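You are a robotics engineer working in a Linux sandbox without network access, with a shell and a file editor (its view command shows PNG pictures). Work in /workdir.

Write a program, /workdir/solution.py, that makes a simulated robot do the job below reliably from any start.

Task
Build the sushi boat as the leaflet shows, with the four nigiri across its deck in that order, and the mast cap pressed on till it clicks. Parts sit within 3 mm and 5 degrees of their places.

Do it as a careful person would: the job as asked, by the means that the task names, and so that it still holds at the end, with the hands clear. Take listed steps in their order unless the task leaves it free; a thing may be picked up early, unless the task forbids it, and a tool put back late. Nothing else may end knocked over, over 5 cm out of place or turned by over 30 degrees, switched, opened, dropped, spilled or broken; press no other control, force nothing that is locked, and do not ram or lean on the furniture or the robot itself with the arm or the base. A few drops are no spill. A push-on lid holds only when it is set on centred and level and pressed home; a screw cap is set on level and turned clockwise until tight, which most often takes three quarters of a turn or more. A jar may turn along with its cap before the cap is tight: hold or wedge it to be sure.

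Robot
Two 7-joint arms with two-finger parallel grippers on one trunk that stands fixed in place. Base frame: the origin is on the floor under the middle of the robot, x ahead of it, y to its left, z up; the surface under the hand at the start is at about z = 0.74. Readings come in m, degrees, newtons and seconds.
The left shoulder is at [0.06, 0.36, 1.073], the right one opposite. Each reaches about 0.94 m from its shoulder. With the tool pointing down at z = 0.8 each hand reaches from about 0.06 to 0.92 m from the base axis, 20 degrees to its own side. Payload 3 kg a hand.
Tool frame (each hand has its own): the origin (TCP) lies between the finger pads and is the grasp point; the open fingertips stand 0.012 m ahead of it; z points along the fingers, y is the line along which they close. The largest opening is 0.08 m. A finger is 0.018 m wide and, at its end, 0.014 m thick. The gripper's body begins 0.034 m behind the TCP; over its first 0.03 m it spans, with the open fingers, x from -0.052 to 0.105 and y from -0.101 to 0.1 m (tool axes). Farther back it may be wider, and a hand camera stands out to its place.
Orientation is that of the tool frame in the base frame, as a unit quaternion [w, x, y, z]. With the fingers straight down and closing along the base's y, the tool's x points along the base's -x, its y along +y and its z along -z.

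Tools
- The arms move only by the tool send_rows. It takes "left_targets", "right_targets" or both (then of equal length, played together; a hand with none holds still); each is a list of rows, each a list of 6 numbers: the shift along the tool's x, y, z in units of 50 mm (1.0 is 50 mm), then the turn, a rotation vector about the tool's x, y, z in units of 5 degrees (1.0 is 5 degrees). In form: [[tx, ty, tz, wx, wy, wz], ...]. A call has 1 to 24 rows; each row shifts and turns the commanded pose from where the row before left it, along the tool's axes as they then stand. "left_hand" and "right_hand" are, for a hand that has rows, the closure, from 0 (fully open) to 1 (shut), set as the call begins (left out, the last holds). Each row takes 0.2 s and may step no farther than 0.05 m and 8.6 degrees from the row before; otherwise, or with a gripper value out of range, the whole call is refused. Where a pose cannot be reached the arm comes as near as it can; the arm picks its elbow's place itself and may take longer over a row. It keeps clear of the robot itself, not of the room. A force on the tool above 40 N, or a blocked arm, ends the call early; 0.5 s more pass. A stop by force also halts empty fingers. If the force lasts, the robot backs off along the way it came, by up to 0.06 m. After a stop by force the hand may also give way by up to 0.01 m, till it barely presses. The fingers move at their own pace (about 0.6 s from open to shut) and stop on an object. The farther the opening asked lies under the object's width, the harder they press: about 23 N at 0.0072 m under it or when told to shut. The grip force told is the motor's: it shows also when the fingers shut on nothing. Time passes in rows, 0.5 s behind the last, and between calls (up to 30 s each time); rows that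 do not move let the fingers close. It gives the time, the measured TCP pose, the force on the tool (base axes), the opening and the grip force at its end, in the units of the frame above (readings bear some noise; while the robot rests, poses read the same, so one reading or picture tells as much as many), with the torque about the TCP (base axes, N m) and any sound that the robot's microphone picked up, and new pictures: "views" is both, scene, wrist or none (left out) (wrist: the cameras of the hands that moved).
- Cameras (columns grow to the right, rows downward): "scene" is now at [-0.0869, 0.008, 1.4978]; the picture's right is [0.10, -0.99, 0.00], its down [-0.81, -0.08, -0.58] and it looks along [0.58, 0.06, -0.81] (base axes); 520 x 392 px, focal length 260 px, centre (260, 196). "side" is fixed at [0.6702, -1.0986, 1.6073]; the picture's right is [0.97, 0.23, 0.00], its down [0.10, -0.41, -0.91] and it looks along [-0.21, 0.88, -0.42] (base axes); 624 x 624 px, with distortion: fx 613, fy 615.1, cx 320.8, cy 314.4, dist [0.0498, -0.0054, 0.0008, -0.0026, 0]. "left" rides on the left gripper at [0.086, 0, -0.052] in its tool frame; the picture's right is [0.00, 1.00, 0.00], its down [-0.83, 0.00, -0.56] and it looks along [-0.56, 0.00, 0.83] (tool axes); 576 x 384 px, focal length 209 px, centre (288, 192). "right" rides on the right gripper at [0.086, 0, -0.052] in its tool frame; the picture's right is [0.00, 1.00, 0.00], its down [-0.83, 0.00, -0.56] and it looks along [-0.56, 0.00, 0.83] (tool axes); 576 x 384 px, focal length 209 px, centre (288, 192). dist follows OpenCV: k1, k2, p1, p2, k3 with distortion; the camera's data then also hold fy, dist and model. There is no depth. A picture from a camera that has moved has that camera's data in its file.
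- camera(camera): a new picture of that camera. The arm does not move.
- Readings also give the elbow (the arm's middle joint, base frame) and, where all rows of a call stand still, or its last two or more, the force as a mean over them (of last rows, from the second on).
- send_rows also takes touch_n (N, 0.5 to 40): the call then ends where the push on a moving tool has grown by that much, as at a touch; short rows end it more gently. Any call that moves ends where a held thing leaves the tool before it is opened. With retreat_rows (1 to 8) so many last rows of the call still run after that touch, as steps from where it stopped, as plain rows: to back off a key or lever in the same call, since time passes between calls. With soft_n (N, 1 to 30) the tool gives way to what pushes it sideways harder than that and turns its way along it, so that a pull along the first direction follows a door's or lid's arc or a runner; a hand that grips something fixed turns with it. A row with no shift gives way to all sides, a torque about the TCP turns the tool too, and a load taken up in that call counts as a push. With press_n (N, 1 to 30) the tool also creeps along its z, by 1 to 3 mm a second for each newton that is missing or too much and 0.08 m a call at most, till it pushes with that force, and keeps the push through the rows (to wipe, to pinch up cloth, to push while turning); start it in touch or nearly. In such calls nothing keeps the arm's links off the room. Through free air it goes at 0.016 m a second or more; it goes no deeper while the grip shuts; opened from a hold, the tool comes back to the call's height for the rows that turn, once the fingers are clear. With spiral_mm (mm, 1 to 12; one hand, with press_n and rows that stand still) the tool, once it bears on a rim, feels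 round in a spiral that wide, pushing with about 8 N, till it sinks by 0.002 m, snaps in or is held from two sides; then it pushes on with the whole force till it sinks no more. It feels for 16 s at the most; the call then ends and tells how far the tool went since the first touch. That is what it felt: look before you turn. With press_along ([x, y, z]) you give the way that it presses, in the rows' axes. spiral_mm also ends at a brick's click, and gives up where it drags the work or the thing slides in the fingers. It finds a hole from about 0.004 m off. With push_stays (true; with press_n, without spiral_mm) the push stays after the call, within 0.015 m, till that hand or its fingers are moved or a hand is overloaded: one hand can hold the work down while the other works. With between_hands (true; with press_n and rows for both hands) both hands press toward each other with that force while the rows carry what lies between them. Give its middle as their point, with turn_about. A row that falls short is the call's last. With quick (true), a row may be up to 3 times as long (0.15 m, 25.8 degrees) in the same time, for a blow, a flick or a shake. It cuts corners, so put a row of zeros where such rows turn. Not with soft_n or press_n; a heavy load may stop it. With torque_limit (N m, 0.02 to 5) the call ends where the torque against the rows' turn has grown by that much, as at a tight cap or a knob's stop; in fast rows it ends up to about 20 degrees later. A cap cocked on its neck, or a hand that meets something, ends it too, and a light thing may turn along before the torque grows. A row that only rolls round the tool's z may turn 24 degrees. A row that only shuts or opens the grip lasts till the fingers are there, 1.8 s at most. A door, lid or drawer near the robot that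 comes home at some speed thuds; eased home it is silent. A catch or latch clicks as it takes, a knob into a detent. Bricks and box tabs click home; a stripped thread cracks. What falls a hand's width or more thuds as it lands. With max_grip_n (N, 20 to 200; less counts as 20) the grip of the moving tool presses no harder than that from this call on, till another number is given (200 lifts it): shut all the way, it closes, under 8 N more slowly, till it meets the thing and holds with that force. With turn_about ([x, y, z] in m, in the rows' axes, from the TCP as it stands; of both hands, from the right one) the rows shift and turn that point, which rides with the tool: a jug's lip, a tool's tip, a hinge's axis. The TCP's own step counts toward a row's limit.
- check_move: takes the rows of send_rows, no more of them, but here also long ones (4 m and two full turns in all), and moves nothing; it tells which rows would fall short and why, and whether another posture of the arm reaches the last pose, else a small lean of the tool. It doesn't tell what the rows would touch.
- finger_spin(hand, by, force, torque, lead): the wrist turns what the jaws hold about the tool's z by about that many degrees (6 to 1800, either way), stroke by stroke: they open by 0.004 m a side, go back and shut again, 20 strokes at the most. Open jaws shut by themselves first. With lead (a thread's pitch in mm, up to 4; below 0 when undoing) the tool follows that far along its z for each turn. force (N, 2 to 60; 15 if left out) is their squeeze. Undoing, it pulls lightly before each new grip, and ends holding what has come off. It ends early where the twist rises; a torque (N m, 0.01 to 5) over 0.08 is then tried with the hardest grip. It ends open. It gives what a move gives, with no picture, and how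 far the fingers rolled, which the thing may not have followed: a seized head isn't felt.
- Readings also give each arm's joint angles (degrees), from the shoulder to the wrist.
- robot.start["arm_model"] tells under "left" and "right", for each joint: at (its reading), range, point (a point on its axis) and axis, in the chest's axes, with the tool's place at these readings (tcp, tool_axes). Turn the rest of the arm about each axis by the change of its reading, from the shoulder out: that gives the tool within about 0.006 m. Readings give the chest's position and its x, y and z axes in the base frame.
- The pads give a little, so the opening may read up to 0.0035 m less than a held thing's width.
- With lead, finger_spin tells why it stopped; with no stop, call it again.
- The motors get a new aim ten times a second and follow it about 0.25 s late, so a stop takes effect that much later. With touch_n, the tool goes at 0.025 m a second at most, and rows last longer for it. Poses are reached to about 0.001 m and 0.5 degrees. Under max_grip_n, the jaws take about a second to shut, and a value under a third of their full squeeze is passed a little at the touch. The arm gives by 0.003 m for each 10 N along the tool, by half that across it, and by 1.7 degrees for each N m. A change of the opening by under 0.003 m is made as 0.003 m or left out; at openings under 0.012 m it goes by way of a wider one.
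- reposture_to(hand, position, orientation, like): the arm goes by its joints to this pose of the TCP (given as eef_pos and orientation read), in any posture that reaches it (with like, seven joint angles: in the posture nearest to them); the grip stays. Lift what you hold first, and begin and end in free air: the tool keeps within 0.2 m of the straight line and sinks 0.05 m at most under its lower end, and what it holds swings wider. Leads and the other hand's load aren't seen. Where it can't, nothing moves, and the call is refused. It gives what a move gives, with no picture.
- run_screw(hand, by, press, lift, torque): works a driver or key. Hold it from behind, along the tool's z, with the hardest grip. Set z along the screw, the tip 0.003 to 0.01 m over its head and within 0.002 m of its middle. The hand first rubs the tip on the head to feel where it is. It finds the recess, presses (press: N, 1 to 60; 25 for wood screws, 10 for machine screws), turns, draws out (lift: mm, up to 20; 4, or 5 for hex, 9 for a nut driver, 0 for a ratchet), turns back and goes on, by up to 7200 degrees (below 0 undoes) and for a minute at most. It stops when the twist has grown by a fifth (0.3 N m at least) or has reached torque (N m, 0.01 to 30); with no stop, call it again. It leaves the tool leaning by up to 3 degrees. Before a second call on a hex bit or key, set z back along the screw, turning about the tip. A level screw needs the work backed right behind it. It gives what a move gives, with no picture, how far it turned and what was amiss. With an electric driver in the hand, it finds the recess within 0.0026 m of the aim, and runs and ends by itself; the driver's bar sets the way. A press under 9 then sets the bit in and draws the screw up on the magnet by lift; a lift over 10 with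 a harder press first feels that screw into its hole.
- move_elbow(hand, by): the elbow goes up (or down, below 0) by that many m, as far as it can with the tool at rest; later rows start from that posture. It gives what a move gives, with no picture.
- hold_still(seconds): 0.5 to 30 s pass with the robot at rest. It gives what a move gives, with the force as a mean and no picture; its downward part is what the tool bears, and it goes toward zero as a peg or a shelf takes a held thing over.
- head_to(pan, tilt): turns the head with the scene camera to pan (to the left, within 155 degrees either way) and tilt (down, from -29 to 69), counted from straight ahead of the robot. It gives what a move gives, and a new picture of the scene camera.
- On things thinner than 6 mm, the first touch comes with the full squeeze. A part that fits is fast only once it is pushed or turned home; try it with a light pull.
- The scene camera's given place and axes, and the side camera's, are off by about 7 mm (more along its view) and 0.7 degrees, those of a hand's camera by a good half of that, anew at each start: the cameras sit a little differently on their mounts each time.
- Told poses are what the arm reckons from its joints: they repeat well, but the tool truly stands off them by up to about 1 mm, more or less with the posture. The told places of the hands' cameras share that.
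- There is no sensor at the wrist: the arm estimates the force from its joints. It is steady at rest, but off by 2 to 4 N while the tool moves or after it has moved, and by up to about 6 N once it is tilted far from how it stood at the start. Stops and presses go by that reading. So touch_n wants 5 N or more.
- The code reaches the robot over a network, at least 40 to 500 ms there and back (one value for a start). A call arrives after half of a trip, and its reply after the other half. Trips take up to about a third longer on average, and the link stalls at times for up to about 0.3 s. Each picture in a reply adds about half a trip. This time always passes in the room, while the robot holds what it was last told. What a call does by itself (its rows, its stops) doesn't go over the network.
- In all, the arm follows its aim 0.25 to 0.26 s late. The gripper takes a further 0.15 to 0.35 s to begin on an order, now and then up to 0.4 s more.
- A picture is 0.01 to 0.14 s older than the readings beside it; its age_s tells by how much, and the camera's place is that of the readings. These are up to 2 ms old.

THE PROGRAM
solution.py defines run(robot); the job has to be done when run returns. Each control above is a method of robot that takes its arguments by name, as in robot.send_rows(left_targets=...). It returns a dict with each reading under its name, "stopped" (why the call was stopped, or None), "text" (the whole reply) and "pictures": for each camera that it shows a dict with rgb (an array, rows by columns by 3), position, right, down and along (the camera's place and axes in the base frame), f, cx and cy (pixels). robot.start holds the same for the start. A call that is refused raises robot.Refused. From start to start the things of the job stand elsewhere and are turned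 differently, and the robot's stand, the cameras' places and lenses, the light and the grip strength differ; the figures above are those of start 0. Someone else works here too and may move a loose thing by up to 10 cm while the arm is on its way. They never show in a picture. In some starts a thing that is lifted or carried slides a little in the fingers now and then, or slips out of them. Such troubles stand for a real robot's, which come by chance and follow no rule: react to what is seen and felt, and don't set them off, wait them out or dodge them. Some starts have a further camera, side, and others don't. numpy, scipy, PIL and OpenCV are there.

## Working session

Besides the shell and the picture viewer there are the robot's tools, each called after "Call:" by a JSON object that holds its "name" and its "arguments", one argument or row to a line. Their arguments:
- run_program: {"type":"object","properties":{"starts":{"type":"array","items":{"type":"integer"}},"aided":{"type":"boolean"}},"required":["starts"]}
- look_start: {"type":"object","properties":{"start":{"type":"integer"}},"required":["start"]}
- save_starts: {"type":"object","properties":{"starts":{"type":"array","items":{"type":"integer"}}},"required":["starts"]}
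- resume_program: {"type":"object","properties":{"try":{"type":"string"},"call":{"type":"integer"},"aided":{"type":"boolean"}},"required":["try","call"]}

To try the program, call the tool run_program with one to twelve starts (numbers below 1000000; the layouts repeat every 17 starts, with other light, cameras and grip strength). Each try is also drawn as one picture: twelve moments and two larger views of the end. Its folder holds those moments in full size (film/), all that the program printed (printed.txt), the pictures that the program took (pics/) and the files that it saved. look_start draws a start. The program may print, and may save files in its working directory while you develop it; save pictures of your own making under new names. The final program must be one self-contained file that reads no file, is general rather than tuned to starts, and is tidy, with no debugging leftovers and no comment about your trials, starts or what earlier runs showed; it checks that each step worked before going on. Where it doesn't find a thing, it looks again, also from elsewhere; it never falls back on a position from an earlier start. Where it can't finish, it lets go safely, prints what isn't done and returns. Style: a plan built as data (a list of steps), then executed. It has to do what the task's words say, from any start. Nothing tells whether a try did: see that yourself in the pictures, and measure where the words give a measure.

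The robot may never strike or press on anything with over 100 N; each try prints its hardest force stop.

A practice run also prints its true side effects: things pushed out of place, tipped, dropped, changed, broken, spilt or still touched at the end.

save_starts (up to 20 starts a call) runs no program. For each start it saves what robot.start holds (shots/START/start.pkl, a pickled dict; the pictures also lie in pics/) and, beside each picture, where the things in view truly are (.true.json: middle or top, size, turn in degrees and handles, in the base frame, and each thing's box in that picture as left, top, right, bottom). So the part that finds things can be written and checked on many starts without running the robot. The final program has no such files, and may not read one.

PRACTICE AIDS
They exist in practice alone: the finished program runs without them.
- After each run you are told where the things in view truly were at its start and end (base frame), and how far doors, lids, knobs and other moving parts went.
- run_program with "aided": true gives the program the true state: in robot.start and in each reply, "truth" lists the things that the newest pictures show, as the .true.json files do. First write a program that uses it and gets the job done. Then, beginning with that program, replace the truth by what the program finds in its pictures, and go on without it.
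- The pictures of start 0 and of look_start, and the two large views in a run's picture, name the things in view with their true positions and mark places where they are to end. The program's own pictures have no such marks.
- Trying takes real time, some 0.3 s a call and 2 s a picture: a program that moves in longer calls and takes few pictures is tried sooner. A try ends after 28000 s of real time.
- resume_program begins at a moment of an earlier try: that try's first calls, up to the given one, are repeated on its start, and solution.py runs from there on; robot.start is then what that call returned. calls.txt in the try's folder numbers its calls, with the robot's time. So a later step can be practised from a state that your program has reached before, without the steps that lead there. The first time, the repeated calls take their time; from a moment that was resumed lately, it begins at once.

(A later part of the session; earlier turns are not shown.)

Call:
{"name": "run_program", "arguments": {
  "starts": [35],
  "aided": true
}}

```text
start 35: the program ran to its end; ended at 649 s after 278 calls; force stops 0; side effects: none; picture: runs/029_start35/film.png
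truly, at the start (base frame, m): boat hull middle [0.557, 0.006, 0.782], turned -89.0 degrees; bamboo deck middle [0.379, -0.004, 0.754], turned -87.0 degrees; boat cabin middle [0.543, 0.298, 0.763], turned -140.0 degrees; cabin roof middle [0.445, 0.477, 0.756], turned 3.0 degrees; boat railing middle [0.487, -0.403, 0.752], turned -176.0 degrees; boat railing middle [0.395, -0.258, 0.752], turned -84.0 degrees; boat mast middle [0.525, -0.335, 0.834], turned -90.0 degrees; boat sail middle [0.61, -0.297, 0.809], turned -90.0 degrees; tuna nigiri middle [0.513, 0.484, 0.753], turned -160.0 degrees; omelette nigiri middle [0.371, 0.304, 0.765], turned 102.0 degrees; prawn nigiri middle [0.339, 0.441, 0.753], turned -103.0 degrees; mackerel nigiri middle [0.648, 0.378, 0.753], turned 49.0 degrees; mast cap middle [0.67, -0.373, 0.749], turned -160.0 degrees; sushi slate middle [0.413, 0.283, 0.746], turned -89.0 degrees; sushi boat leaflet middle [0.838, 0.042, 0.873], turned -91.0 degrees
truly, at the end (base frame, m): boat hull middle [0.558, 0.006, 0.782], turned -89.0 degrees; bamboo deck middle [0.557, 0.053, 0.794], turned 91.0 degrees; boat cabin middle [0.543, 0.298, 0.763], turned -140.0 degrees; cabin roof middle [0.445, 0.477, 0.756], turned 3.0 degrees; boat railing middle [0.487, -0.403, 0.752], turned -176.0 degrees; boat railing middle [0.414, -0.24, 0.746], turned -79.0 degrees; boat mast middle [0.525, -0.335, 0.834], turned -90.0 degrees; boat sail middle [0.61, -0.297, 0.809], turned -90.0 degrees; tuna nigiri middle [0.513, 0.484, 0.753], turned -160.0 degrees; omelette nigiri middle [0.371, 0.304, 0.765], turned 102.0 degrees; prawn nigiri middle [0.339, 0.441, 0.753], turned -103.0 degrees; mackerel nigiri middle [0.648, 0.378, 0.753], turned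 49.0 degrees; mast cap middle [0.67, -0.373, 0.749], turned -160.0 degrees; sushi slate middle [0.413, 0.283, 0.746], turned -89.0 degrees
209 Setback: stopped (right hand): the held thing left the tool; the commanded pose is now the measured one
238 moved: railing 28 at 238.3
270 Setback: found no way to grip the railing
301 Setback: found no way to grip the railing
332 Setback: found no way to grip the railing
363 Setback: found no way to grip the railing
393 Setback: found no way to grip the railing
424 Setback: found no way to grip the railing
456 Setback: found no way to grip the railing
486 Setback: found no way to grip the railing
517 Setback: found no way to grip the railing
548 Setback: found no way to grip the railing
579 Setback: found no way to grip the railing
610 Setback: found no way to grip the railing
641 Setback: found no way to grip the railing
641 Stopped: found no way to grip the railing. Not done: build in railing, build in other railing, build in cabin, build in roof, build in tuna, build in omelette, build in prawn, build in mackerel, build in mast, build in sail, build in cap, press home cap
cpu 106 s, 91 pictures
```

```bash
cd /workdir && export OMP_NUM_THREADS=1 && awk '/APPROACH railing/{f=1} f' runs/029_start35/log.txt | cut -c1-140 | head -14; python dev/rv.py 29_35 25 26 27 28
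```

```text
 170.2 APPROACH railing right cost0.3 w12 open30 lean15 [0.0 0.0 22.0] call 84
 188.0  #25 spot railing 3 views ratio1.15 sup0.93 moved1 err[-0.9 -0.0 -0.1] yaw-0.1 tilt0/0
 188.0   shows True v31 1.00 col0.138
 188.0 GRASP railing
 197.2   shows True v32 1.00 col0.116
 205.2  #26 railing held 0.99 err[-0.5 -0.0 -0.3] yaw-0.1 tilt0/1
 205.2   gap11.4 force35.6 in hand [0.2 0.3 0.1 0.0 0.0 -0.1]
 205.2 INSERT railing call 104
 208.6   stop: stopped (right hand): the held thing left the tool; the comm heard thud F [0.1 -0.9 1.4]
 208.6 PRINT Setback: stopped (right hand): the held thing left the tool; the commanded pose is now the measured one
 208.6 RECOVER
 212.7 SEARCH railing
 238.3  #27 spot railing 4 views ratio0.99 sup0.60 moved28 err[-0.1 0.2 -0.3] yaw-0.1 tilt86/90
 238.3 PRINT moved: railing 28 at 238.3
```

View /workdir/v/d.png

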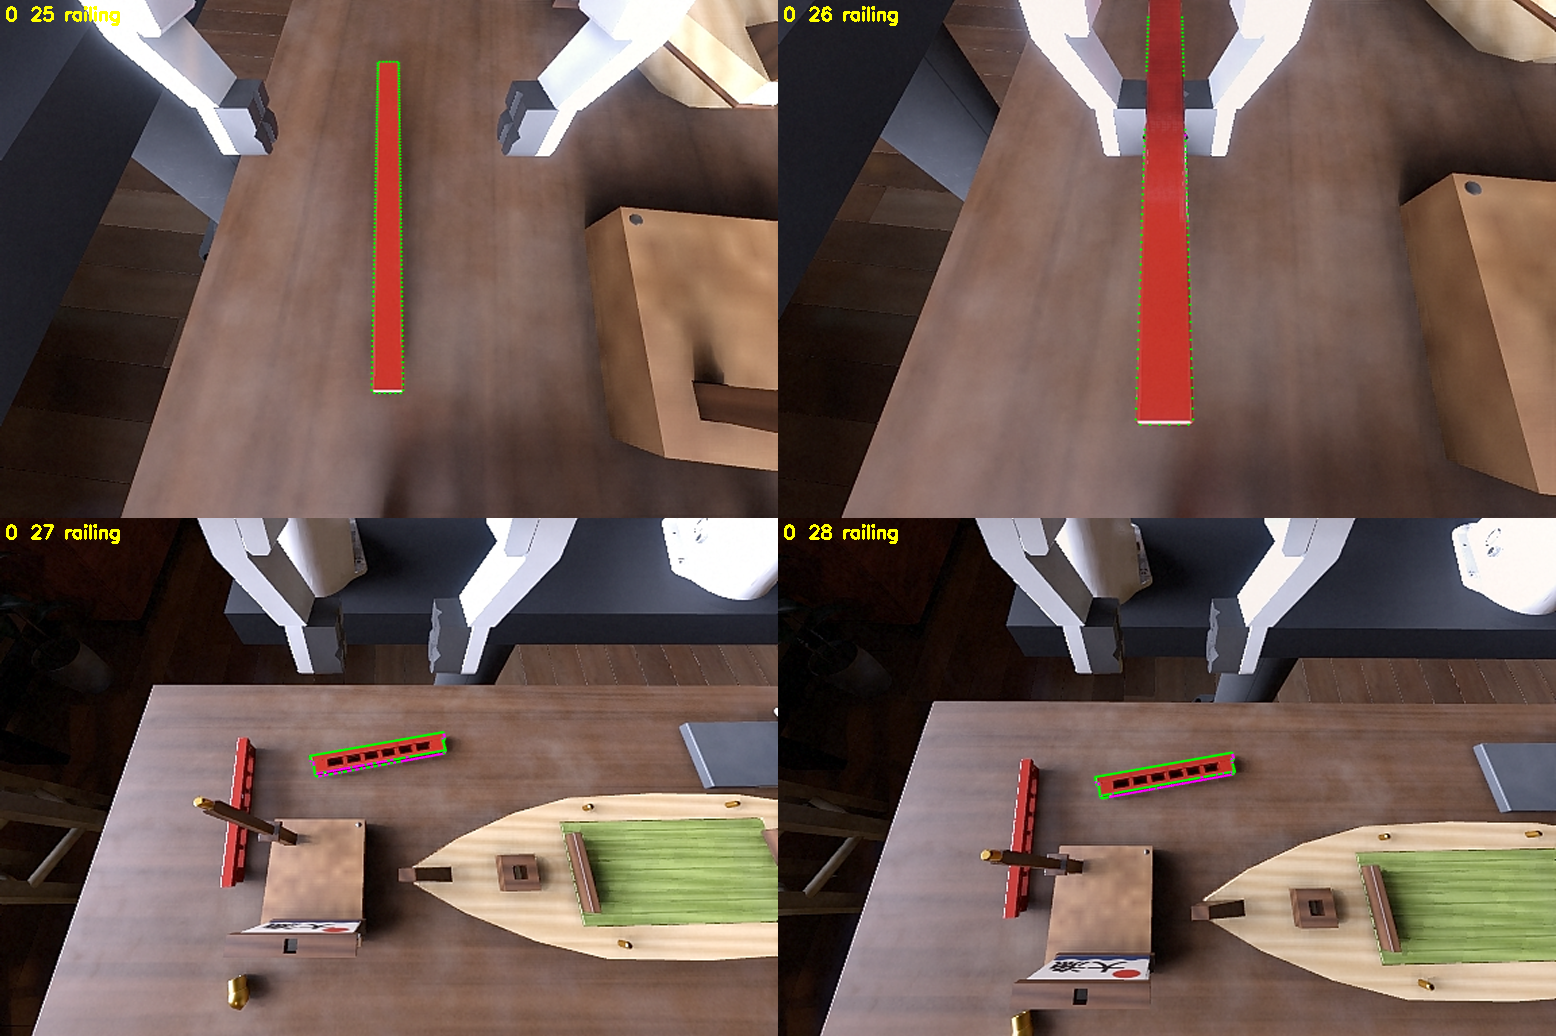

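```bash
cd /workdir && sed -n '/    def contains/,$p' src/b_shape.py; sed -n '/    def postures/,$p' src/d_chain.py; cat /tmp/all8.txt | cut -c1-200 | head -30
```

```text
    def contains(self, points, margin):
        inside = ((points > self.low - margin) & (points < self.high + margin)).all(axis=-1)
        inside[inside] = self.depth(points[inside]) < margin
        return inside

    def hides(self, points, eye):
        hidden = np.zeros(len(points), bool)
        near = passes_near(points, eye, self.middle, self.radius)
        if near.any():
            hidden[near] = np.any([solid.hides(points[near], eye) for solid in self.solids], axis=0)
        return hidden

    def lowest(self, pose):
        return apply(pose, self.corners)[:, 2].min()

    def clearance(self, pose, obstacles, limit=0.03):
        """The distance, up to the limit, from the shape at this pose to the table and to a cloud of points."""
        local = apply(inverse(pose), obstacles)
        near = local[((local > self.low - limit) & (local < self.high + limit)).all(axis=1)]
        return min(self.depth(near).min() if len(near) else limit, self.lowest(pose) - TABLE + MM, limit)
    def postures(self, targets):
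        """The easiest posture for each target and its strain (inf where there is none)."""
        targets = np.array(targets)
        reach = targets[:, :3, 3] - self.points[0]
        bearing = np.arctan2(reach[:, 1], reach[:, 0]) * self.axes[0, 2]
        postures, strains = np.zeros((len(targets), 7)), np.full(len(targets), np.inf)
        for twist in (0, -1, 1):
            index = np.flatnonzero(strains > 4)
            if len(index):
                seeds = np.tile(np.array([-40 * twist, 20, 40 * twist, 115, 70 * twist, 50, 0]) * DEG, (3, len(index), 1))
                seeds[..., 0] += bearing[index]
                seeds[..., 6] = np.array([[-150], [-45], [60]]) * DEG
                joints, reached = self.solve(np.tile(targets[index], (3, 1, 1)), seeds.reshape(-1, 7))
                for k, posture, strain in zip(np.tile(index, 3)[reached], joints[reached], self.strain(joints[reached])):
                    if strain < strains[k]:
                        postures[k], strains[k] = posture, strain
        return postures, strains
 0 st 0.82/0.11 cams 0.2/0.03 0.3/0.04 44s
 1 st 0.82/0.17 cams 0.4/0.04 0.3/0.03 41s
 2 st 0.83/0.14 cams 0.2/0.03 0.7/0.09 69s
 3 st 0.79/0.19 cap 1/5  cams 0.4/0.01 0.4/0.04 41s
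 4 st 0.70/0.13 tuna 359/110! praw 17/0! cap 1/5  cams 0.9/0.11 1.2/0.16 55s
 5 st 0.80/0.09 leaf 7/0  cap 0/6  cams 0.2/0.03 0.3/0.05 48s
 6 st 0.83/0.10 cams 0.5/0.08 0.4/0.05 46s
 7 st 0.83/0.14 leaf 5/0  cap 2/7  cams 0.5/0.06 1.0/0.14 49s
 8 st 0.78/0.14 cams 0.2/0.02 0.3/0.05 53s
 9 st 0.78/0.07 mast 1/4  cap 0/5  cams 0.3/0.03 0.2/0.02 45s
10 st 0.77/0.11 cams 0.4/0.05 0.6/0.07 50s
11 st 0.86/0.09 leaf 3/0  cap 2/19! cams 0.3/0.02 0.2/0.03 47s
12 st 0.82/0.11 leaf 8/0  cams 0.3/0.04 0.2/0.04 41s
13 st 0.78/0.12 cams 0.3/0.05 0.3/0.03 48s
14 st 0.87/0.22 cams 0.4/0.02 0.5/0.08 42s
15 st 0.84/0.21 cap 1/5  cams 0.6/0.06 0.4/0.05 70s
16 st 0.73/0.08 leaf 7/0  cams 0.5/0.02 0.7/0.07 45s
17 st 0.84/0.09 cams 0.4/0.04 0.2/0.02 39s
21 st 0.76/0.09 leaf 3/0  cams 0.2/0.03 0.3/0.03 49s
22 st 0.81/0.20 cams 0.4/0.06 1.1/0.13 52s
23 st 0.80/0.11 omel 3/1  cams 0.3/0.04 0.1/0.01 43s
25 st 0.72/0.07 cams 0.4/0.02 0.9/0.10 44s
27 st 0.79/0.18 cams 0.3/0.04 0.2/0.02 45s
29 st 0.76/0.12 leaf 6/0  cams 0.4/0.03 0.4/0.02 55s
30 st 0.81/0.10 cams 0.4/0.05 0.2/0.02 45s
```

```bash
cd /workdir && wc -l src/*.py && cat src/a_base.py src/k_kit.py src/m_plan.py
```

```text
  100 src/a_base.py
  173 src/b_shape.py
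   71 src/c_edges.py
   46 src/c_hues.py
   83 src/d_chain.py
  111 src/e_parts.py
  110 src/f_view.py
  148 src/g_fit.py
  199 src/h_find.py
  206 src/j_arm.py
   76 src/k_kit.py
   62 src/l_scene.py
  110 src/m_plan.py
  423 src/n_job.py
 1918 total
"""Builds the sushi boat with two arms, guided by the cameras on the hands.

Each part is a small solid model. Colour proposes where a part may lie, and fitting the model's edges
to the pictures gives its pose. Grips and paths are chosen by trying them against all the models.
"""
import itertools
from collections import Counter
from collections.abc import Callable
from contextlib import suppress
from dataclasses import dataclass, field, replace
from functools import cached_property, lru_cache
from operator import attrgetter, itemgetter

import cv2
import numpy as np
from scipy.linalg import block_diag
from scipy.ndimage import gaussian_filter1d
from scipy.spatial import ConvexHull, cKDTree
from scipy.spatial.transform import Rotation

MM = 0.001
DEG = np.pi / 180
TABLE = 0.74
UP = np.array([0.0, 0.0, 1.0])


class Setback(Exception):
    """A step cannot go on as planned."""


# ---------------------------------------------------------------- poses (4 x 4 matrices)

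def shift(x=0.0, y=0.0, z=0.0):
    pose = np.eye(4)
    pose[:3, 3] = x, y, z
    return pose


def turn(axis, degrees):
    pose = np.eye(4)
    pose[:3, :3] = Rotation.from_euler(axis, degrees, degrees=True).as_matrix()
    return pose


def from_axes(position, axes):
    pose = shift(*position)
    pose[:3, :3] = Rotation.from_matrix(np.array(axes).T).as_matrix()
    return pose


def from_vector(vector):
    """The pose given by a shift and a rotation vector."""
    pose = shift(*vector[:3])
    pose[:3, :3] = Rotation.from_rotvec(vector[3:]).as_matrix()
    return pose


def to_vector(pose):
    return np.r_[pose[:3, 3], Rotation.from_matrix(pose[:3, :3]).as_rotvec()]


def inverse(pose):
    result = np.eye(4)
    result[:3, :3] = pose[:3, :3].T
    result[:3, 3] = -pose[:3, :3].T @ pose[:3, 3]
    return result


def apply(pose, points):
    return np.asarray(points) @ pose[:3, :3].T + pose[:3, 3]


def apart(first, second):
    """Distance (m) and angle (degrees) between two poses."""
    vector = to_vector(inverse(first) @ second)
    return np.linalg.norm(vector[:3]), np.linalg.norm(vector[3:]) / DEG


def line(start, end, stride, swing):
    """Poses from start to end, both included, in steps of at most stride (m) and swing (degrees)."""
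    distance, angle = apart(start, end)
    count = int(np.ceil(max(distance / stride, angle / swing, 1)))
    vector = to_vector(inverse(start) @ end)
    return [start @ from_vector(vector * k / count) for k in range(count + 1)]


def raised(pose, height):
    return shift(z=height) @ pose


def tilt_of(pose):
    return np.arccos(np.clip(pose[2, 2], -1, 1)) / DEG


def unit(vectors):
    vectors = np.asarray(vectors, float)
    return vectors / np.maximum(np.linalg.norm(vectors, axis=-1, keepdims=True), 1e-12)


POINT_DOWN = turn('y', 180)


# ---------------------------------------------------------------- the kit

NIGIRI = ('tuna', 'omelette', 'prawn', 'mackerel')
RAILINGS = ('railing', 'other railing')
SAIL_ON_STAND = shift(-8 * MM, 45 * MM, 26 * MM)
MAST_IN_STAND = shift(30 * MM, -40 * MM, 4 * MM)
STAND_DEPTH = 24


@dataclass(eq=False)
class Grip:
    """The tool's pose in the frame of a thing, and the thing's width between the fingers."""
    pose: np.ndarray
    width: float
    cost: float = 0
    final: bool = True  # good for building the thing in, not just for moving it


def grips(point, width, leans=(0,), yaw=0, short=0, twist=0, cost=0, final=True):
    """Grips on a point (mm): from above but for a lean to either side, twisted, and stopping short by some mm."""
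    above = shift(*np.multiply(point, MM)) @ turn('z', yaw)
    return [Grip(above @ turn('y', lean) @ POINT_DOWN @ turn('z', twist) @ shift(z=-short * MM), width * MM, cost, final)
            for lean in sorted({*leans, *np.negative(leans)})]


def railing_grips():
    places = ((0, 22, 0), (0, 28, 1), (-35, 24, 2), (35, 24, 2), (-72, 30, 2), (72, 30, 2))
    return [grip for x, z, cost in places for grip in grips((x, 0, z), 12, (0, 15, 30), cost=cost, final=abs(x) < 50)]


def roof_grips():
    return (grips((0, 0, 13.3), 54) + grips((0, 0, 15), 54, [15], cost=4)
            + grips((-14, 0, 13.3), 54, cost=2) + grips((14, 0, 13.3), 54, cost=2))


def nigiri_grips():
    ends = (0, 0, 16.3)
    choices = grips(ends, 60, (0, 10, 20), short=1) + grips(ends, 60, (0, 10, 20, 30), short=5, cost=1.5)
    choices += grips(ends, 60, (35, 45, 55), short=5, cost=2) + grips(ends, 60, (45, 55, 65, 75, 90), short=8, final=False)
    for y, short in itertools.product((0, -10, 10), (0, 6)):
        choices += grips((0, y, 21), 27, (0, 20, 40), yaw=90, short=short, cost=abs(y) / 4 + short / 6, final=False)
    return choices


def cap_grips():
    middle = (0, 0, 14)
    choices = grips(middle, 18.4, (0, 90), short=5.5) + grips(middle, 18.4, (75, 105), short=6.5, cost=1)
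    choices += grips(middle, 18.4, (45, 60), short=7.5, cost=2)
    for twist, z in itertools.product((-60, -30, 0, 30, 60, 90), (9, 14, 19)):
        choices += grips((0, 0, z), 27 if twist else 18.4, (60, 75, 90, 105, 120), short=7, twist=twist,
                         cost=1 + abs(twist) / 30 + abs(z - 14) / 5, final=False)
    return choices


def make_things():
    upright, on_side = np.eye(4), turn('y', 90)
    things = [
        Thing('hull', hull_shape()),
        Thing('leaflet', leaflet_shape()),
        Thing('slate', slate_shape(), folds=2),
        Thing('stand', stand_shape()),
        Thing('deck', deck_shape(), folds=2, rests=[upright],
              grips=grips((100.3, 0, 26), 7.8, yaw=90) + grips((100.3, 0, 26), 7.8, yaw=-90)),
        *(Thing(name, railing_shape(), folds=2, rests=[upright], grips=railing_grips()) for name in RAILINGS),
        Thing('cabin', cabin_shape(), folds=4, rests=[upright], grips=grips((0, 0, 27), 44, (0, 15, 30))),
        Thing('roof', roof_shape(), folds=4, rests=[upright], grips=roof_grips()),
        *(Thing(name, nigiri_shape(name), folds=2, rests=[upright, on_side], grips=nigiri_grips(), soft=True)
          for name in NIGIRI),
        Thing('mast', mast_shape(), folds=4, rests=[turn('y', 88)], hangs=True, sharpness=0.3,
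              grips=grips((0, 0, 158), 8, (0, 15)) + grips((0, 0, 110), 8, (60, 75, 90), short=4.5, cost=7)),
        Thing('sail', sail_shape(), folds=2, hangs=True, grips=grips((0, 0, 83), 14, (0, 15))),
        Thing('cap', cap_shape(), folds=72, rests=[turn('y', 85), upright], grips=cap_grips(), sharpness=0.17),
    ]
    return {thing.name: thing for thing in things}


# ---------------------------------------------------------------- choosing grips
# A room is the gap beside each finger and the margin round the hand (mm), and the cost of working that tightly.

ROOMS_TO_TAKE = ((9, 8, 0), (6, 4, 1), (3, 2, 3))
ROOMS_TO_LEAVE = ((4, 5, 0), (3, 2, 1.5))
ROOMS_TO_KEEP = (*ROOMS_TO_TAKE, (2.5, 0.5, 5))
CAMERA_PLACE, LINE_OF_SIGHT = np.array([(0.086, 0, -0.052), (-0.56, 0, 0.83)])  # in the frame of the tool
RISES = np.array([0, 8, 16, 26, 40, 60, 80]) * MM
cost_of = attrgetter('cost')


@dataclass
class Hold:
    """A way for an arm to have its fingers round a thing that is at this pose."""
    grip: Grip
    pose: np.ndarray
    opening: float
    cost: float
    arm: Arm = None
    parking: bool = False

    @property
    def tool(self):
        return self.pose @ self.grip.pose


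def clear_holds(thing, pose, choices, obstacles, rooms):
    """The holds to which the hand can come straight down without touching anything else."""
    obstacles = obstacles[np.linalg.norm(obstacles - pose[:3, 3], axis=1) < 0.32]
    tree = cKDTree(obstacles)
    for grip in choices:
        spun = pose @ thing.spins
        rolls, downs = np.abs(spun[:, 2, :3] @ grip.pose[:3, 1]), -spun[:, 2, :3] @ grip.pose[:3, 2]
        camera_down = spun[:, 2, :3] @ grip.pose[:3, :3] @ LINE_OF_SIGHT < -0.25
        for k in np.flatnonzero((rolls < min(rolls.min() + 0.04, 0.7)) & (downs > -0.35) & camera_down):
            for gap, margin, cost in rooms:
                hold = Hold(grip, spun[k], min(grip.width + 2 * gap * MM, FULLY_OPEN),
                            grip.cost + cost + 5 * (1 - max(downs[k], 0.5)))
                hand = hand_shape(round(hold.opening / MM), margin)
                if all(hand.clearance(raised(hold.tool, rise), obstacles, MM) > 0 for rise in RISES):
                    sight = np.linspace(apply(raised(hold.tool, 0.04), CAMERA_PLACE), hold.tool[:3, 3], 20)[:-3]
                    yield replace(hold, cost=hold.cost + 3 * (tree.query(sight)[0].min() < 5 * MM))
                    break


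def holds(thing, pose, choices, arms, obstacles, rooms):
    """The clear holds that the arms can reach, the cheapest first."""
    clear, result = list(clear_holds(thing, pose, choices, obstacles, rooms)), []
    for arm in arms if clear else []:
        tools = np.array([hold.tool for hold in clear])
        postures, strain = arm.chain.postures(tools)
        higher = postures
        for rise in (0.04, 0.08):
            higher, reached = arm.chain.solve(shift(z=rise) @ tools, higher, rounds=20)
            strain += np.where(reached & (higher[:, 3] < 162 * DEG), arm.chain.strain(higher) / 2, np.inf)
        strain = strain / 3 + 20 * np.maximum(0, -arm.outward * tools[:, 1, 3] - 0.15)
        strain += [1.5 * thing.misses[arm, hold.grip] ** 2 for hold in clear]
        result += [replace(hold, arm=arm, cost=hold.cost + extra) for hold, posture, extra in zip(clear, postures, strain)
                   if np.isfinite(extra) and arm.links_clear(posture, obstacles)]
    return sorted(result, key=cost_of)


def best_pair(takes, leaves):
    """The cheapest way to take a thing and leave it with one arm and one grip: its cost and the two holds."""
    pairs = [(take.cost + leave.cost, take, leave) for take in takes for leave in leaves
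             if take.arm is leave.arm and take.grip is leave.grip]
    return min(pairs, key=itemgetter(0), default=(np.inf, None, None))


def best_grips(found):
    return list(dict.fromkeys(hold.grip for hold in found))[:24]


def tipped(thing, pose):
    """The pose, and those from which the thing still falls back into it, each with its cost."""
    for angle in (0, -12, 12, -22, 22) if thing.soft else (0,):
        leaning = pose @ turn('y', angle)
        yield raised(leaning, TABLE - thing.shape.lowest(leaning)), abs(angle) / 4


def detour(scene, thing, rest, takes, leaves):
    """The cheapest way to park a thing, lying like rest, where it can be taken as one of the leaves needs it."""
    obstacles, options = scene.obstacles(thing), []
    first, second = ({hold.arm for hold in found} for found in (takes, leaves))
    for spot in scene.free_spots(thing, takes[0].tool[:3, 3]) if takes else []:
        for pose in scene.parking_poses(thing, rest, spot):
            again = holds(thing, pose, best_grips(leaves), second, obstacles, ROOMS_TO_TAKE)
            onward = best_pair(again, leaves)[0] if leaves else 0
            for leaning, extra in tipped(thing, pose) if np.isfinite(onward) else []:
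                cost, take, leave = best_pair(takes, holds(thing, leaning, best_grips(takes), first, obstacles, ROOMS_TO_LEAVE))
                if take:
                    options.append((cost + extra + onward + 4, take, replace(leave, parking=True)))
        if any(cost < takes[0].cost + 14 for cost, _, _ in options):
            break
    return min(options, key=itemgetter(0), default=(np.inf, None, None))


def choose(scene, thing, goal, arms, direct=True):
    """The holds by which to take a thing and to leave it: at its goal if that is easy, else parked on the way."""
    obstacles = scene.obstacles(thing)
    takes = holds(thing, thing.pose, thing.grips, arms, obstacles, ROOMS_TO_TAKE)
    leaves = holds(thing, goal, [grip for grip in thing.grips if grip.final], arms, obstacles, ROOMS_TO_LEAVE)
    options = [best_pair(takes, leaves if direct else [])]
    if thing.rests and leaves and options[0][0] > leaves[0].cost + 7:
        options.append(detour(scene, thing, thing.rests[0], takes, leaves))
    if thing.rests and not any(take for _, take, _ in options):
        options.append(detour(scene, thing, thing.rests[-1], takes, []))
    return min(options, key=itemgetter(0))
```

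```bash
cd /workdir && cat src/n_job.py
```

```text
# ---------------------------------------------------------------- doing the job

SURVEY = [(0.48, 0.33, 0), (0.53, 0.42, -90), (0.62, 0.33, 180), (0.56, 0.02, 180), (0.55, 0.02, 0), (0.53, 0.25, 90)]
ANY_LEVEL = (0, 12, HULL_TOP)
FIRST_FOUND = ('slate', 'deck', *RAILINGS, 'roof', 'cabin')
FEELERS = [(0, 0), (0, 0)] + [(1.3 * np.cos(angle), 1.3 * np.sin(angle)) for angle in np.arange(5) * 144 * DEG]


@dataclass
class Step:
    action: Callable
    part: str = 'parts'
    seat: tuple = (0, 0, 0)  # mm, in the frame of the base
    depth: float = 0         # mm that the part slides in or on
    push: float = 6          # N
    base: str = 'hull'

    def __str__(self):
        return f'{self.action.__name__} {self.part}'.replace('_', ' ')


class Builder:
    def __init__(self, robot):
        self.robot, self.scene = robot, Scene()
        self.arms = [Arm(robot, side) for side in ('left', 'right')]

    def goal(self, step):
        return self.scene[step.base].pose @ shift(*np.multiply(step.seat, MM))

    # ---- moving and looking

    def withdraw(self, arm):
        if apart(arm.aim, arm.home)[0] > 0.02:
            arm.travel(arm.home, self.scene.obstacles())

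    def go(self, arm, goal):
        for other in self.arms:
            if other is not arm:
                self.withdraw(other)
        arm.travel(goal, self.scene.obstacles())

    def look_near(self, arm, tool, height):
        """Pictures from both sides, and then from this height (m) above a pose of the tool."""
        aside, above = tool[:3, 1], raised(tool, height)
        back, views = unit(np.cross(aside, UP)), []
        level = max(0, -tool[:3, 2] @ back) ** 2
        for side in (1, -1):
            offsets = ((50 + 35 * level) * back + 35 * side * aside + (20 - 45 * level) * UP,
                       90 * level * back + 45 * side * aside + 30 * UP)
            poses = (shift(*offset * MM) @ above for offset in offsets)
            pose = next((pose for pose in poses if arm.can_reach(pose, self.scene.obstacles())), None)
            if pose is not None:
                self.go(arm, pose)
                views.append(arm.take_picture())
        self.go(arm, above)
        return views + [arm.take_picture()]

    def look_over(self, arm, stations, distance=0.36):
        """Pictures from high up; a station is a place on the table and a bearing to look along."""
        views = []
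        for x, y, bearing in stations:
            pose = arm.camera.viewpoint(np.array([x, y, TABLE]), distance, bearing, 70)
            if arm.can_reach(pose, self.scene.obstacles()):
                self.go(arm, pose)
                views.append(arm.take_picture())
        return views

    def look_everywhere(self, arms, distance=0.36):
        return [view for arm in arms for view in self.look_over(
            arm, [(x, arm.outward * y, arm.outward * bearing) for x, y, bearing in SURVEY], distance)]

    def spot(self, thing, views, lifts=(0, 12), near=UP, radius=np.inf):
        """Looks for a thing in these pictures, and tells whether it is there."""
        model, others = self.scene.as_built(thing)
        lifts = lifts if thing.rests or len(lifts) == 1 else [0]
        pose = find(model, views, others, lifts, near, radius) if views else None
        if pose is not None:
            self.scene.relocate(thing, pose)
        return pose is not None

    def locate(self, thing, views, near=UP, radius=np.inf):
        """Like spot, for a thing that has been seen before and may since have come to lie anywhere."""
        if thing.stands and self.refit(thing, UPRIGHT, views) and self.shows(thing, *views):
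            return True
        return self.spot(thing, views, ANY_LEVEL, near, radius)

    def search(self, thing, arm, near):
        """Finds a thing that isn't where it was thought to be: round that place first, then everywhere."""
        views = self.look_over(arm, [(*near[:2], bearing) for bearing in (0, 90, -90, 180)])
        if not self.locate(thing, views, near, 0.2):
            views += self.look_everywhere([arm] if arm.load else self.arms)
            if not self.locate(thing, views):
                raise Setback(f'cannot find the {thing.name}')

    def survey(self, step):
        """Finds everything, and from the same pictures how the cameras sit on the hands."""
        scene, views = self.scene, [arm.take_picture() for arm in self.arms]

        def must_spot(name, lifts=(0, 12)):
            for distance in (0.42, 0.33, None):
                if self.spot(scene[name], views, lifts):
                    return
                if distance:
                    views.extend(self.look_everywhere(self.arms, distance))
            raise Setback(f'cannot find the {name}')

        def calibrate(names, reaches):
            for name in names:
                scene[name].pose = levelled(scene[name])
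            adjust({scene[name]: FLAT for name in names}, views, scene.known(), reaches, [arm.camera for arm in self.arms])

        views += self.look_everywhere(self.arms)
        must_spot('hull')
        calibrate(['hull'], (14, 12, 12, 10, 10, 8, 8, 6, 6, 4, 4, 3, 3, 2))
        for name in ('leaflet', *FIRST_FOUND):
            must_spot(name)
        calibrate(['hull', *FIRST_FOUND], (8, 8, 6, 6, 5, 5, 4, 4, 3, 3, 2, 2, 1.5, 1.5))
        for name in NIGIRI:
            must_spot(name)
        must_spot('sail', [SAIL_ON_STAND[2, 3] / MM])
        stands = [scene['stand'].at(pose @ inverse(SAIL_ON_STAND)) for pose in scene['sail'].pose @ scene['sail'].spins]
        scene['stand'].pose = max(stands, key=lambda stand: fit(stand, LEVEL, views, scene.known())).pose
        scene['mast'].pose, scene['sail'].pose = scene['stand'].pose @ [MAST_IN_STAND, SAIL_ON_STAND]
        must_spot('cap')
        scene.mark_ground()

    def refit(self, thing, slack, views):
        """Corrects the pose of a thing if these pictures show it near there, and tells whether they do."""
        trial = thing.at(thing.pose)
        shown = track(trial, slack, views, self.scene.known()) > thing.sharpness
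        if shown:
            self.scene.relocate(thing, trial.pose)
        return shown

    def refit_base(self, arm, step, views):
        """Corrects the pose of the hull, where it is in view, and of the part that the step builds on."""
        scene, hull = self.scene, self.scene['hull']
        scene.relocate(hull, levelled(hull))
        in_view = sum(len(view.edges_of(hull, scene.known())) for view in views) > 60
        shown = not in_view or self.refit(hull, LEVEL, views)
        if not shown or (step.base != 'hull' and not self.refit(scene[step.base], IN_SOCKET, views)):
            self.search(hull, arm, hull.middle)
            raise Setback(f'the {step.base} was not where it had been')

    def refit_load(self, arm, view):
        """Follows what the arm holds if it has slid in the fingers."""
        if not arm.feels():
            raise Setback(f'the {arm.load.name} slipped out')
        downs = -np.array([arm.pose[2, :3], arm.taken.tool[2, :3]])
        arm.load.pose = pose_in_hand(arm.load, view, self.scene.known(), downs[:1 if downs[0] @ downs[1] > 0.97 else 2])

    # ---- taking and leaving

    def shows(self, thing, *views):
        return shows(thing, views, self.scene.known(thing))

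    def gone(self, thing, view):
        """Whether the picture shows the place of a thing without it."""
        in_view, unhidden = (len(view.edges_of(thing, others)) for others in ([], self.scene.known()))
        return unhidden > in_view / 2 and not self.shows(thing, view)

    def approach(self, thing, hold):
        """Goes above a thing and looks again. Gives the hold as it is now, or None if that one won't do any more."""
        arm, before = hold.arm, thing.middle
        arm.set_fingers(FULLY_OPEN)
        views = self.look_near(arm, hold.tool, 0.05)
        if not self.locate(thing, views, before, 0.14) or self.gone(thing, views[-1]):
            self.search(thing, arm, before)
            return None
        again = holds(thing, thing.pose, [hold.grip], [arm], self.scene.obstacles(thing), ROOMS_TO_KEEP)
        return next((new for new in again if np.less(apart(new.tool, hold.tool), (0.02, 20)).all()), None)

    def grasp(self, thing, hold, depth):
        """Takes hold of a thing and lifts it clear of the depth (mm) that it is sunk in or on something."""
        arm, width = hold.arm, hold.grip.width
        arm.set_fingers(hold.opening)
        top = apply(thing.pose, thing.shape.corners)[:, 2].max()
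        arm.settle(raised(hold.tool, np.clip(top + 0.017 - hold.tool[2, 3], 0.02, 0.04)))
        if self.gone(thing, arm.take_picture()):
            raise Setback(f'the {thing.name} is no longer there')
        if not arm.move(hold.tool, 0.004, touch=6) and apart(arm.pose, hold.tool)[0] > 2 * MM:
            raise Setback(f'a finger met something at the {thing.name}')
        if thing.soft:
            arm.squeeze_gently(width, hold.opening)
        else:
            arm.set_fingers(0)
        if not (arm.feels() and 0.5 * width < arm.opening < width + 5 * MM):
            arm.set_fingers(hold.opening)
            raise Setback(f'missed the {thing.name}')
        arm.load, arm.taken, thing.held = thing, hold, True
        thing.pose = shift(*(inverse(arm.pose) @ hold.tool)[:3, 3] * [1, 0, 1]) @ inverse(hold.grip.pose)
        adjust({thing: JUST_GRIPPED}, [arm.take_picture()], self.scene.known())
        arm.move(raised(arm.aim, (depth + 25) * MM), 0.005)
        self.refit_load(arm, arm.take_picture())

    def lower(self, arm, pose, depth=0, push=6):
        """Sets the load down at a pose, the last mm of depth in or on its seat, or else lifts it off again."""
        thing = arm.load
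        home = pose @ inverse(thing.pose)
        arm.settle(raised(home, (depth + 4) * MM))
        for force in (push, 2 * push)[:1 if thing.name == 'cap' else 2]:
            arm.move(raised(home, 0 if thing.soft else -(4 + 0.6 * force) * MM), 0.002, touch=force)
            if not depth:
                return True
            self.refit_load(arm, arm.take_picture())
            proud = (arm.pose @ thing.pose - pose)[2, 3] / MM
            if -4 < proud < 2:
                return True
            if not 0 < proud < depth - 2:
                break
        arm.move(raised(arm.aim, (depth + 10 - proud) * MM), 0.005, rest=0)
        return False

    def release(self, arm, opening):
        """Opens the fingers where they are, and rises till they are clear."""
        thing, arm.load = arm.load, None
        thing.pose, thing.held = arm.pose @ thing.pose, False
        arm.set_fingers(opening)
        arm.move(raised(arm.aim, 0.045), 0.01)

    def held_holds(self, arm, pose):
        """The ways to bring what the arm holds, as it now sits in the fingers, to a pose."""
        grip = Grip(inverse(arm.load.pose), arm.opening + 1.5 * MM)
        return holds(arm.load, pose, [grip], [arm], self.scene.obstacles(), ROOMS_TO_LEAVE)

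    def park(self, arm):
        """Sets what the arm holds down on an open part of the table, or else where it came from."""
        thing, scene = arm.load, self.scene
        found = self.held_holds(arm, arm.leave.pose) if arm.leave.parking else []
        for rest, spot in itertools.product(() if thing.hangs else thing.rests, scene.free_spots(thing, arm.aim[:3, 3])):
            found = found or [replace(hold, cost=hold.cost + extra) for pose in scene.parking_poses(thing, rest, spot)
                              for leaning, extra in tipped(thing, pose) for hold in self.held_holds(arm, leaning)]
        hold = min(found, key=cost_of, default=arm.taken)
        depth = STAND_DEPTH * thing.at(hold.pose).stands
        self.go(arm, raised(hold.pose, (depth + 25) * MM) @ inverse(thing.pose))
        self.refit_load(arm, arm.take_picture())
        if not self.lower(arm, hold.pose, depth):
            raise Setback(f'cannot put the {thing.name} back')
        self.release(arm, hold.opening + 6 * MM)
        thing.pose = hold.pose if depth else levelled(thing)

    def line_up(self, arm, step, spin):
        """Brings the held part, turned by spin, just over its seat, and corrects both poses on the way down."""
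        thing = arm.load

        def hovering(height):
            return raised(self.goal(step) @ spin, (step.depth + height) * MM) @ inverse(thing.pose)

        views = self.look_near(arm, hovering(0), 0.025)
        for height in (14, 7, None):
            self.refit_load(arm, views[-1])
            if thing.hangs:
                fit(thing, HANGING, views, self.scene.known())
            self.refit_base(arm, step, views)
            if height:
                arm.settle(hovering(height))
                views.append(arm.take_picture())

    def insert(self, arm, step):
        """Pushes the held part home. Where it meets the rim of its seat, it is tried again a little to the side."""
        thing = arm.load
        for x, y in FEELERS:
            found = self.held_holds(arm, self.goal(step))
            if not found:
                break
            spin = inverse(self.goal(step)) @ found[0].pose
            self.line_up(arm, step, spin)
            if self.lower(arm, shift(x * MM, y * MM) @ self.goal(step) @ spin, step.depth, step.push):
                return self.release(arm, found[0].opening)
        if not (found and thing.hangs):
            self.park(arm)
        raise Setback(f'the {thing.name} did not go home')

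    def in_place(self, step, arm, views):
        """Whether the pictures show the part on its seat; if they don't, it counts as loose again."""
        scene, thing = self.scene, self.scene[step.part]
        self.refit_base(arm, step, views)
        before, goal = thing.pose, self.goal(step)
        thing.pose = goal
        shown = self.refit(thing, UPRIGHT if thing.soft else SEATED, views) and self.shows(thing, *views)
        error = (thing.middle - apply(goal, thing.shape.middle)) / MM
        angle = min(apart(thing.pose @ spin, goal)[1] for spin in thing.spins)
        good = shown and np.linalg.norm(error[:2]) < 2.3 and -5 < error[2] < 3 and (angle < 4 or thing.folds > 4)
        scene.built = [part for part in scene.built if part is not thing] + [thing] * bool(good)
        thing.pose = goal if good else before
        return good

    def recover(self):
        """Backs off after a setback, and finds what has fallen from the fingers."""
        for arm in self.arms:
            fallen = arm.load if arm.load and not arm.feels() else None
            if fallen:
                place = apply(arm.pose, fallen.middle)
                arm.load, fallen.held = None, False
                fallen.pose = min(arm.taken.pose, arm.leave.pose, key=lambda pose: np.linalg.norm(pose[:3, 3] - place))
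                arm.set_fingers(arm.taken.opening)
            if arm.aim[2, 3] < 1.0 or fallen:
                arm.move(raised(arm.aim, 0.03), 0.01, touch=10)
            if fallen:
                self.search(fallen, arm, place)

    def persist(self, attempt, tries=14):
        """Repeats an attempt till it succeeds."""
        trouble = None
        for _ in range(tries):
            try:
                if trouble:
                    self.recover()
                trouble = None
                if attempt():
                    return
            except Setback as setback:
                trouble = setback
                print('Setback:', setback)
        raise Setback(trouble or 'too many tries')

    def carry(self, step, direct=True):
        """Takes a part to its seat, or to an open place on the way. Tells whether it got where it was meant to."""
        thing = self.scene[step.part]
        arm = next((arm for arm in self.arms if arm.load), None)
        if not arm:
            _, take, leave = choose(self.scene, thing, self.goal(step), self.arms, direct)
            if not take:
                self.search(thing, self.arms[int(thing.middle[1] < 0)], thing.middle)
                raise Setback(f'found no way to grip the {thing.name}')
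            arm, arm.leave = take.arm, leave
            thing.misses[arm, take.grip] += 1
            hold = self.approach(thing, take)
            seated = np.linalg.norm((thing.pose - self.goal(step))[:3, 3]) < 0.012
            if seated and self.in_place(step, arm, self.look_near(arm, arm.aim, 0)):
                return True
            if not hold:
                return False
            self.grasp(thing, hold, step.depth if seated else STAND_DEPTH * thing.stands)
            thing.misses[arm, take.grip] -= 1
        if arm.leave.parking:
            self.park(arm)
            return not direct
        self.insert(arm, step)
        return self.in_place(step, arm, self.look_near(arm, arm.aim, 0.01))

    def shut_in(self, step):
        """The later steps whose parts would be hard to get at once this step is done."""
        scene, part = self.scene, self.scene[step.part]
        seated = apply(self.goal(step), part.shape.skin.points)
        for later in PLAN[PLAN.index(step) + 1:]:
            thing = scene.things.get(later.part)
            if later.action is step.action and not thing.hangs and cKDTree(seated).query(thing.middle)[0] < 0.2:
                now, then = (holds(thing, thing.pose, thing.grips, self.arms, obstacles, ROOMS_TO_TAKE)
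                             for obstacles in (scene.obstacles(thing), np.vstack([scene.obstacles(thing, part), seated])))
                if now and (not then or then[0].cost > now[0].cost + 4):
                    yield later

    # ---- the steps

    def build_in(self, step):
        for later in self.shut_in(step):
            self.persist(lambda: self.carry(later, direct=False))
        self.persist(lambda: self.carry(step))

    def press_home(self, step):
        """Presses on the cap's tip with the shut fingers, harder and harder, till it clicks."""
        cap = self.scene[step.part]
        on_tip = grips((0, 0, cap.shape.high[2] / MM + 12), 0)

        def attempt():
            found = holds(cap, self.goal(step), on_tip, self.arms, self.scene.obstacles(cap), ROOMS_TO_LEAVE)
            if not found:
                raise Setback('found no way to press the cap')
            arm = found[0].arm
            seat = inverse(self.goal(step)) @ found[0].tool
            if not self.in_place(step, arm, self.look_near(arm, found[0].tool, 0.025)):
                return self.build_in(step)
            arm.set_fingers(0)
            arm.settle(raised(self.goal(step) @ seat, 0.006))
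            touched = not arm.move(raised(arm.aim, -0.014), 0.002, touch=6)
            for force in (12, 18, 24, 30):
                if touched and not self.clicked:
                    arm.press(force)
            arm.move(raised(self.goal(step) @ seat, 0.04), 0.01)
            return self.clicked

        self.persist(lambda: self.clicked or attempt(), tries=5)

    @property
    def clicked(self):
        return any('snap' in arm.sounds for arm in self.arms)

    def let_go(self):
        """Sets down whatever is still held, and takes the hands away."""
        for arm in self.arms:
            with suppress(Setback):
                self.persist(lambda: not arm.load or self.park(arm), tries=4)
            with suppress(Setback):
                self.persist(lambda: self.withdraw(arm) or True, tries=4)


PLAN = [
    Step(Builder.survey),
    Step(Builder.build_in, 'deck', (0, 0, -12), depth=12, push=10),
    Step(Builder.build_in, RAILINGS[0], (0, PIN_Y, 0), depth=10, push=12),
    Step(Builder.build_in, RAILINGS[1], (0, -PIN_Y, 0), depth=10, push=12),
    Step(Builder.build_in, 'cabin', (PEG, 0, 0), depth=10, push=8),
    Step(Builder.build_in, 'roof', (PEG, 0, 38), depth=8, push=8),
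    *(Step(Builder.build_in, name, (x, 0, 0)) for name, x in zip(NIGIRI, (-69, -23, 23, 69))),
    Step(Builder.build_in, 'mast', (SOCKET, 0, -12), depth=26, push=9),
    Step(Builder.build_in, 'sail', (0, 0, 80), depth=101, push=8, base='mast'),
    Step(Builder.build_in, 'cap', (0, 0, 93), depth=8, base='sail'),
    Step(Builder.press_home, 'cap', (0, 0, 93), depth=8, base='sail'),
]


def run(robot):
    builder = Builder(robot)
    for number, step in enumerate(PLAN):
        try:
            step.action(builder, step)
        except Setback as setback:
            print(f'Stopped: {setback}. Not done:', ', '.join(map(str, PLAN[number:])))
            break
    builder.let_go()
```

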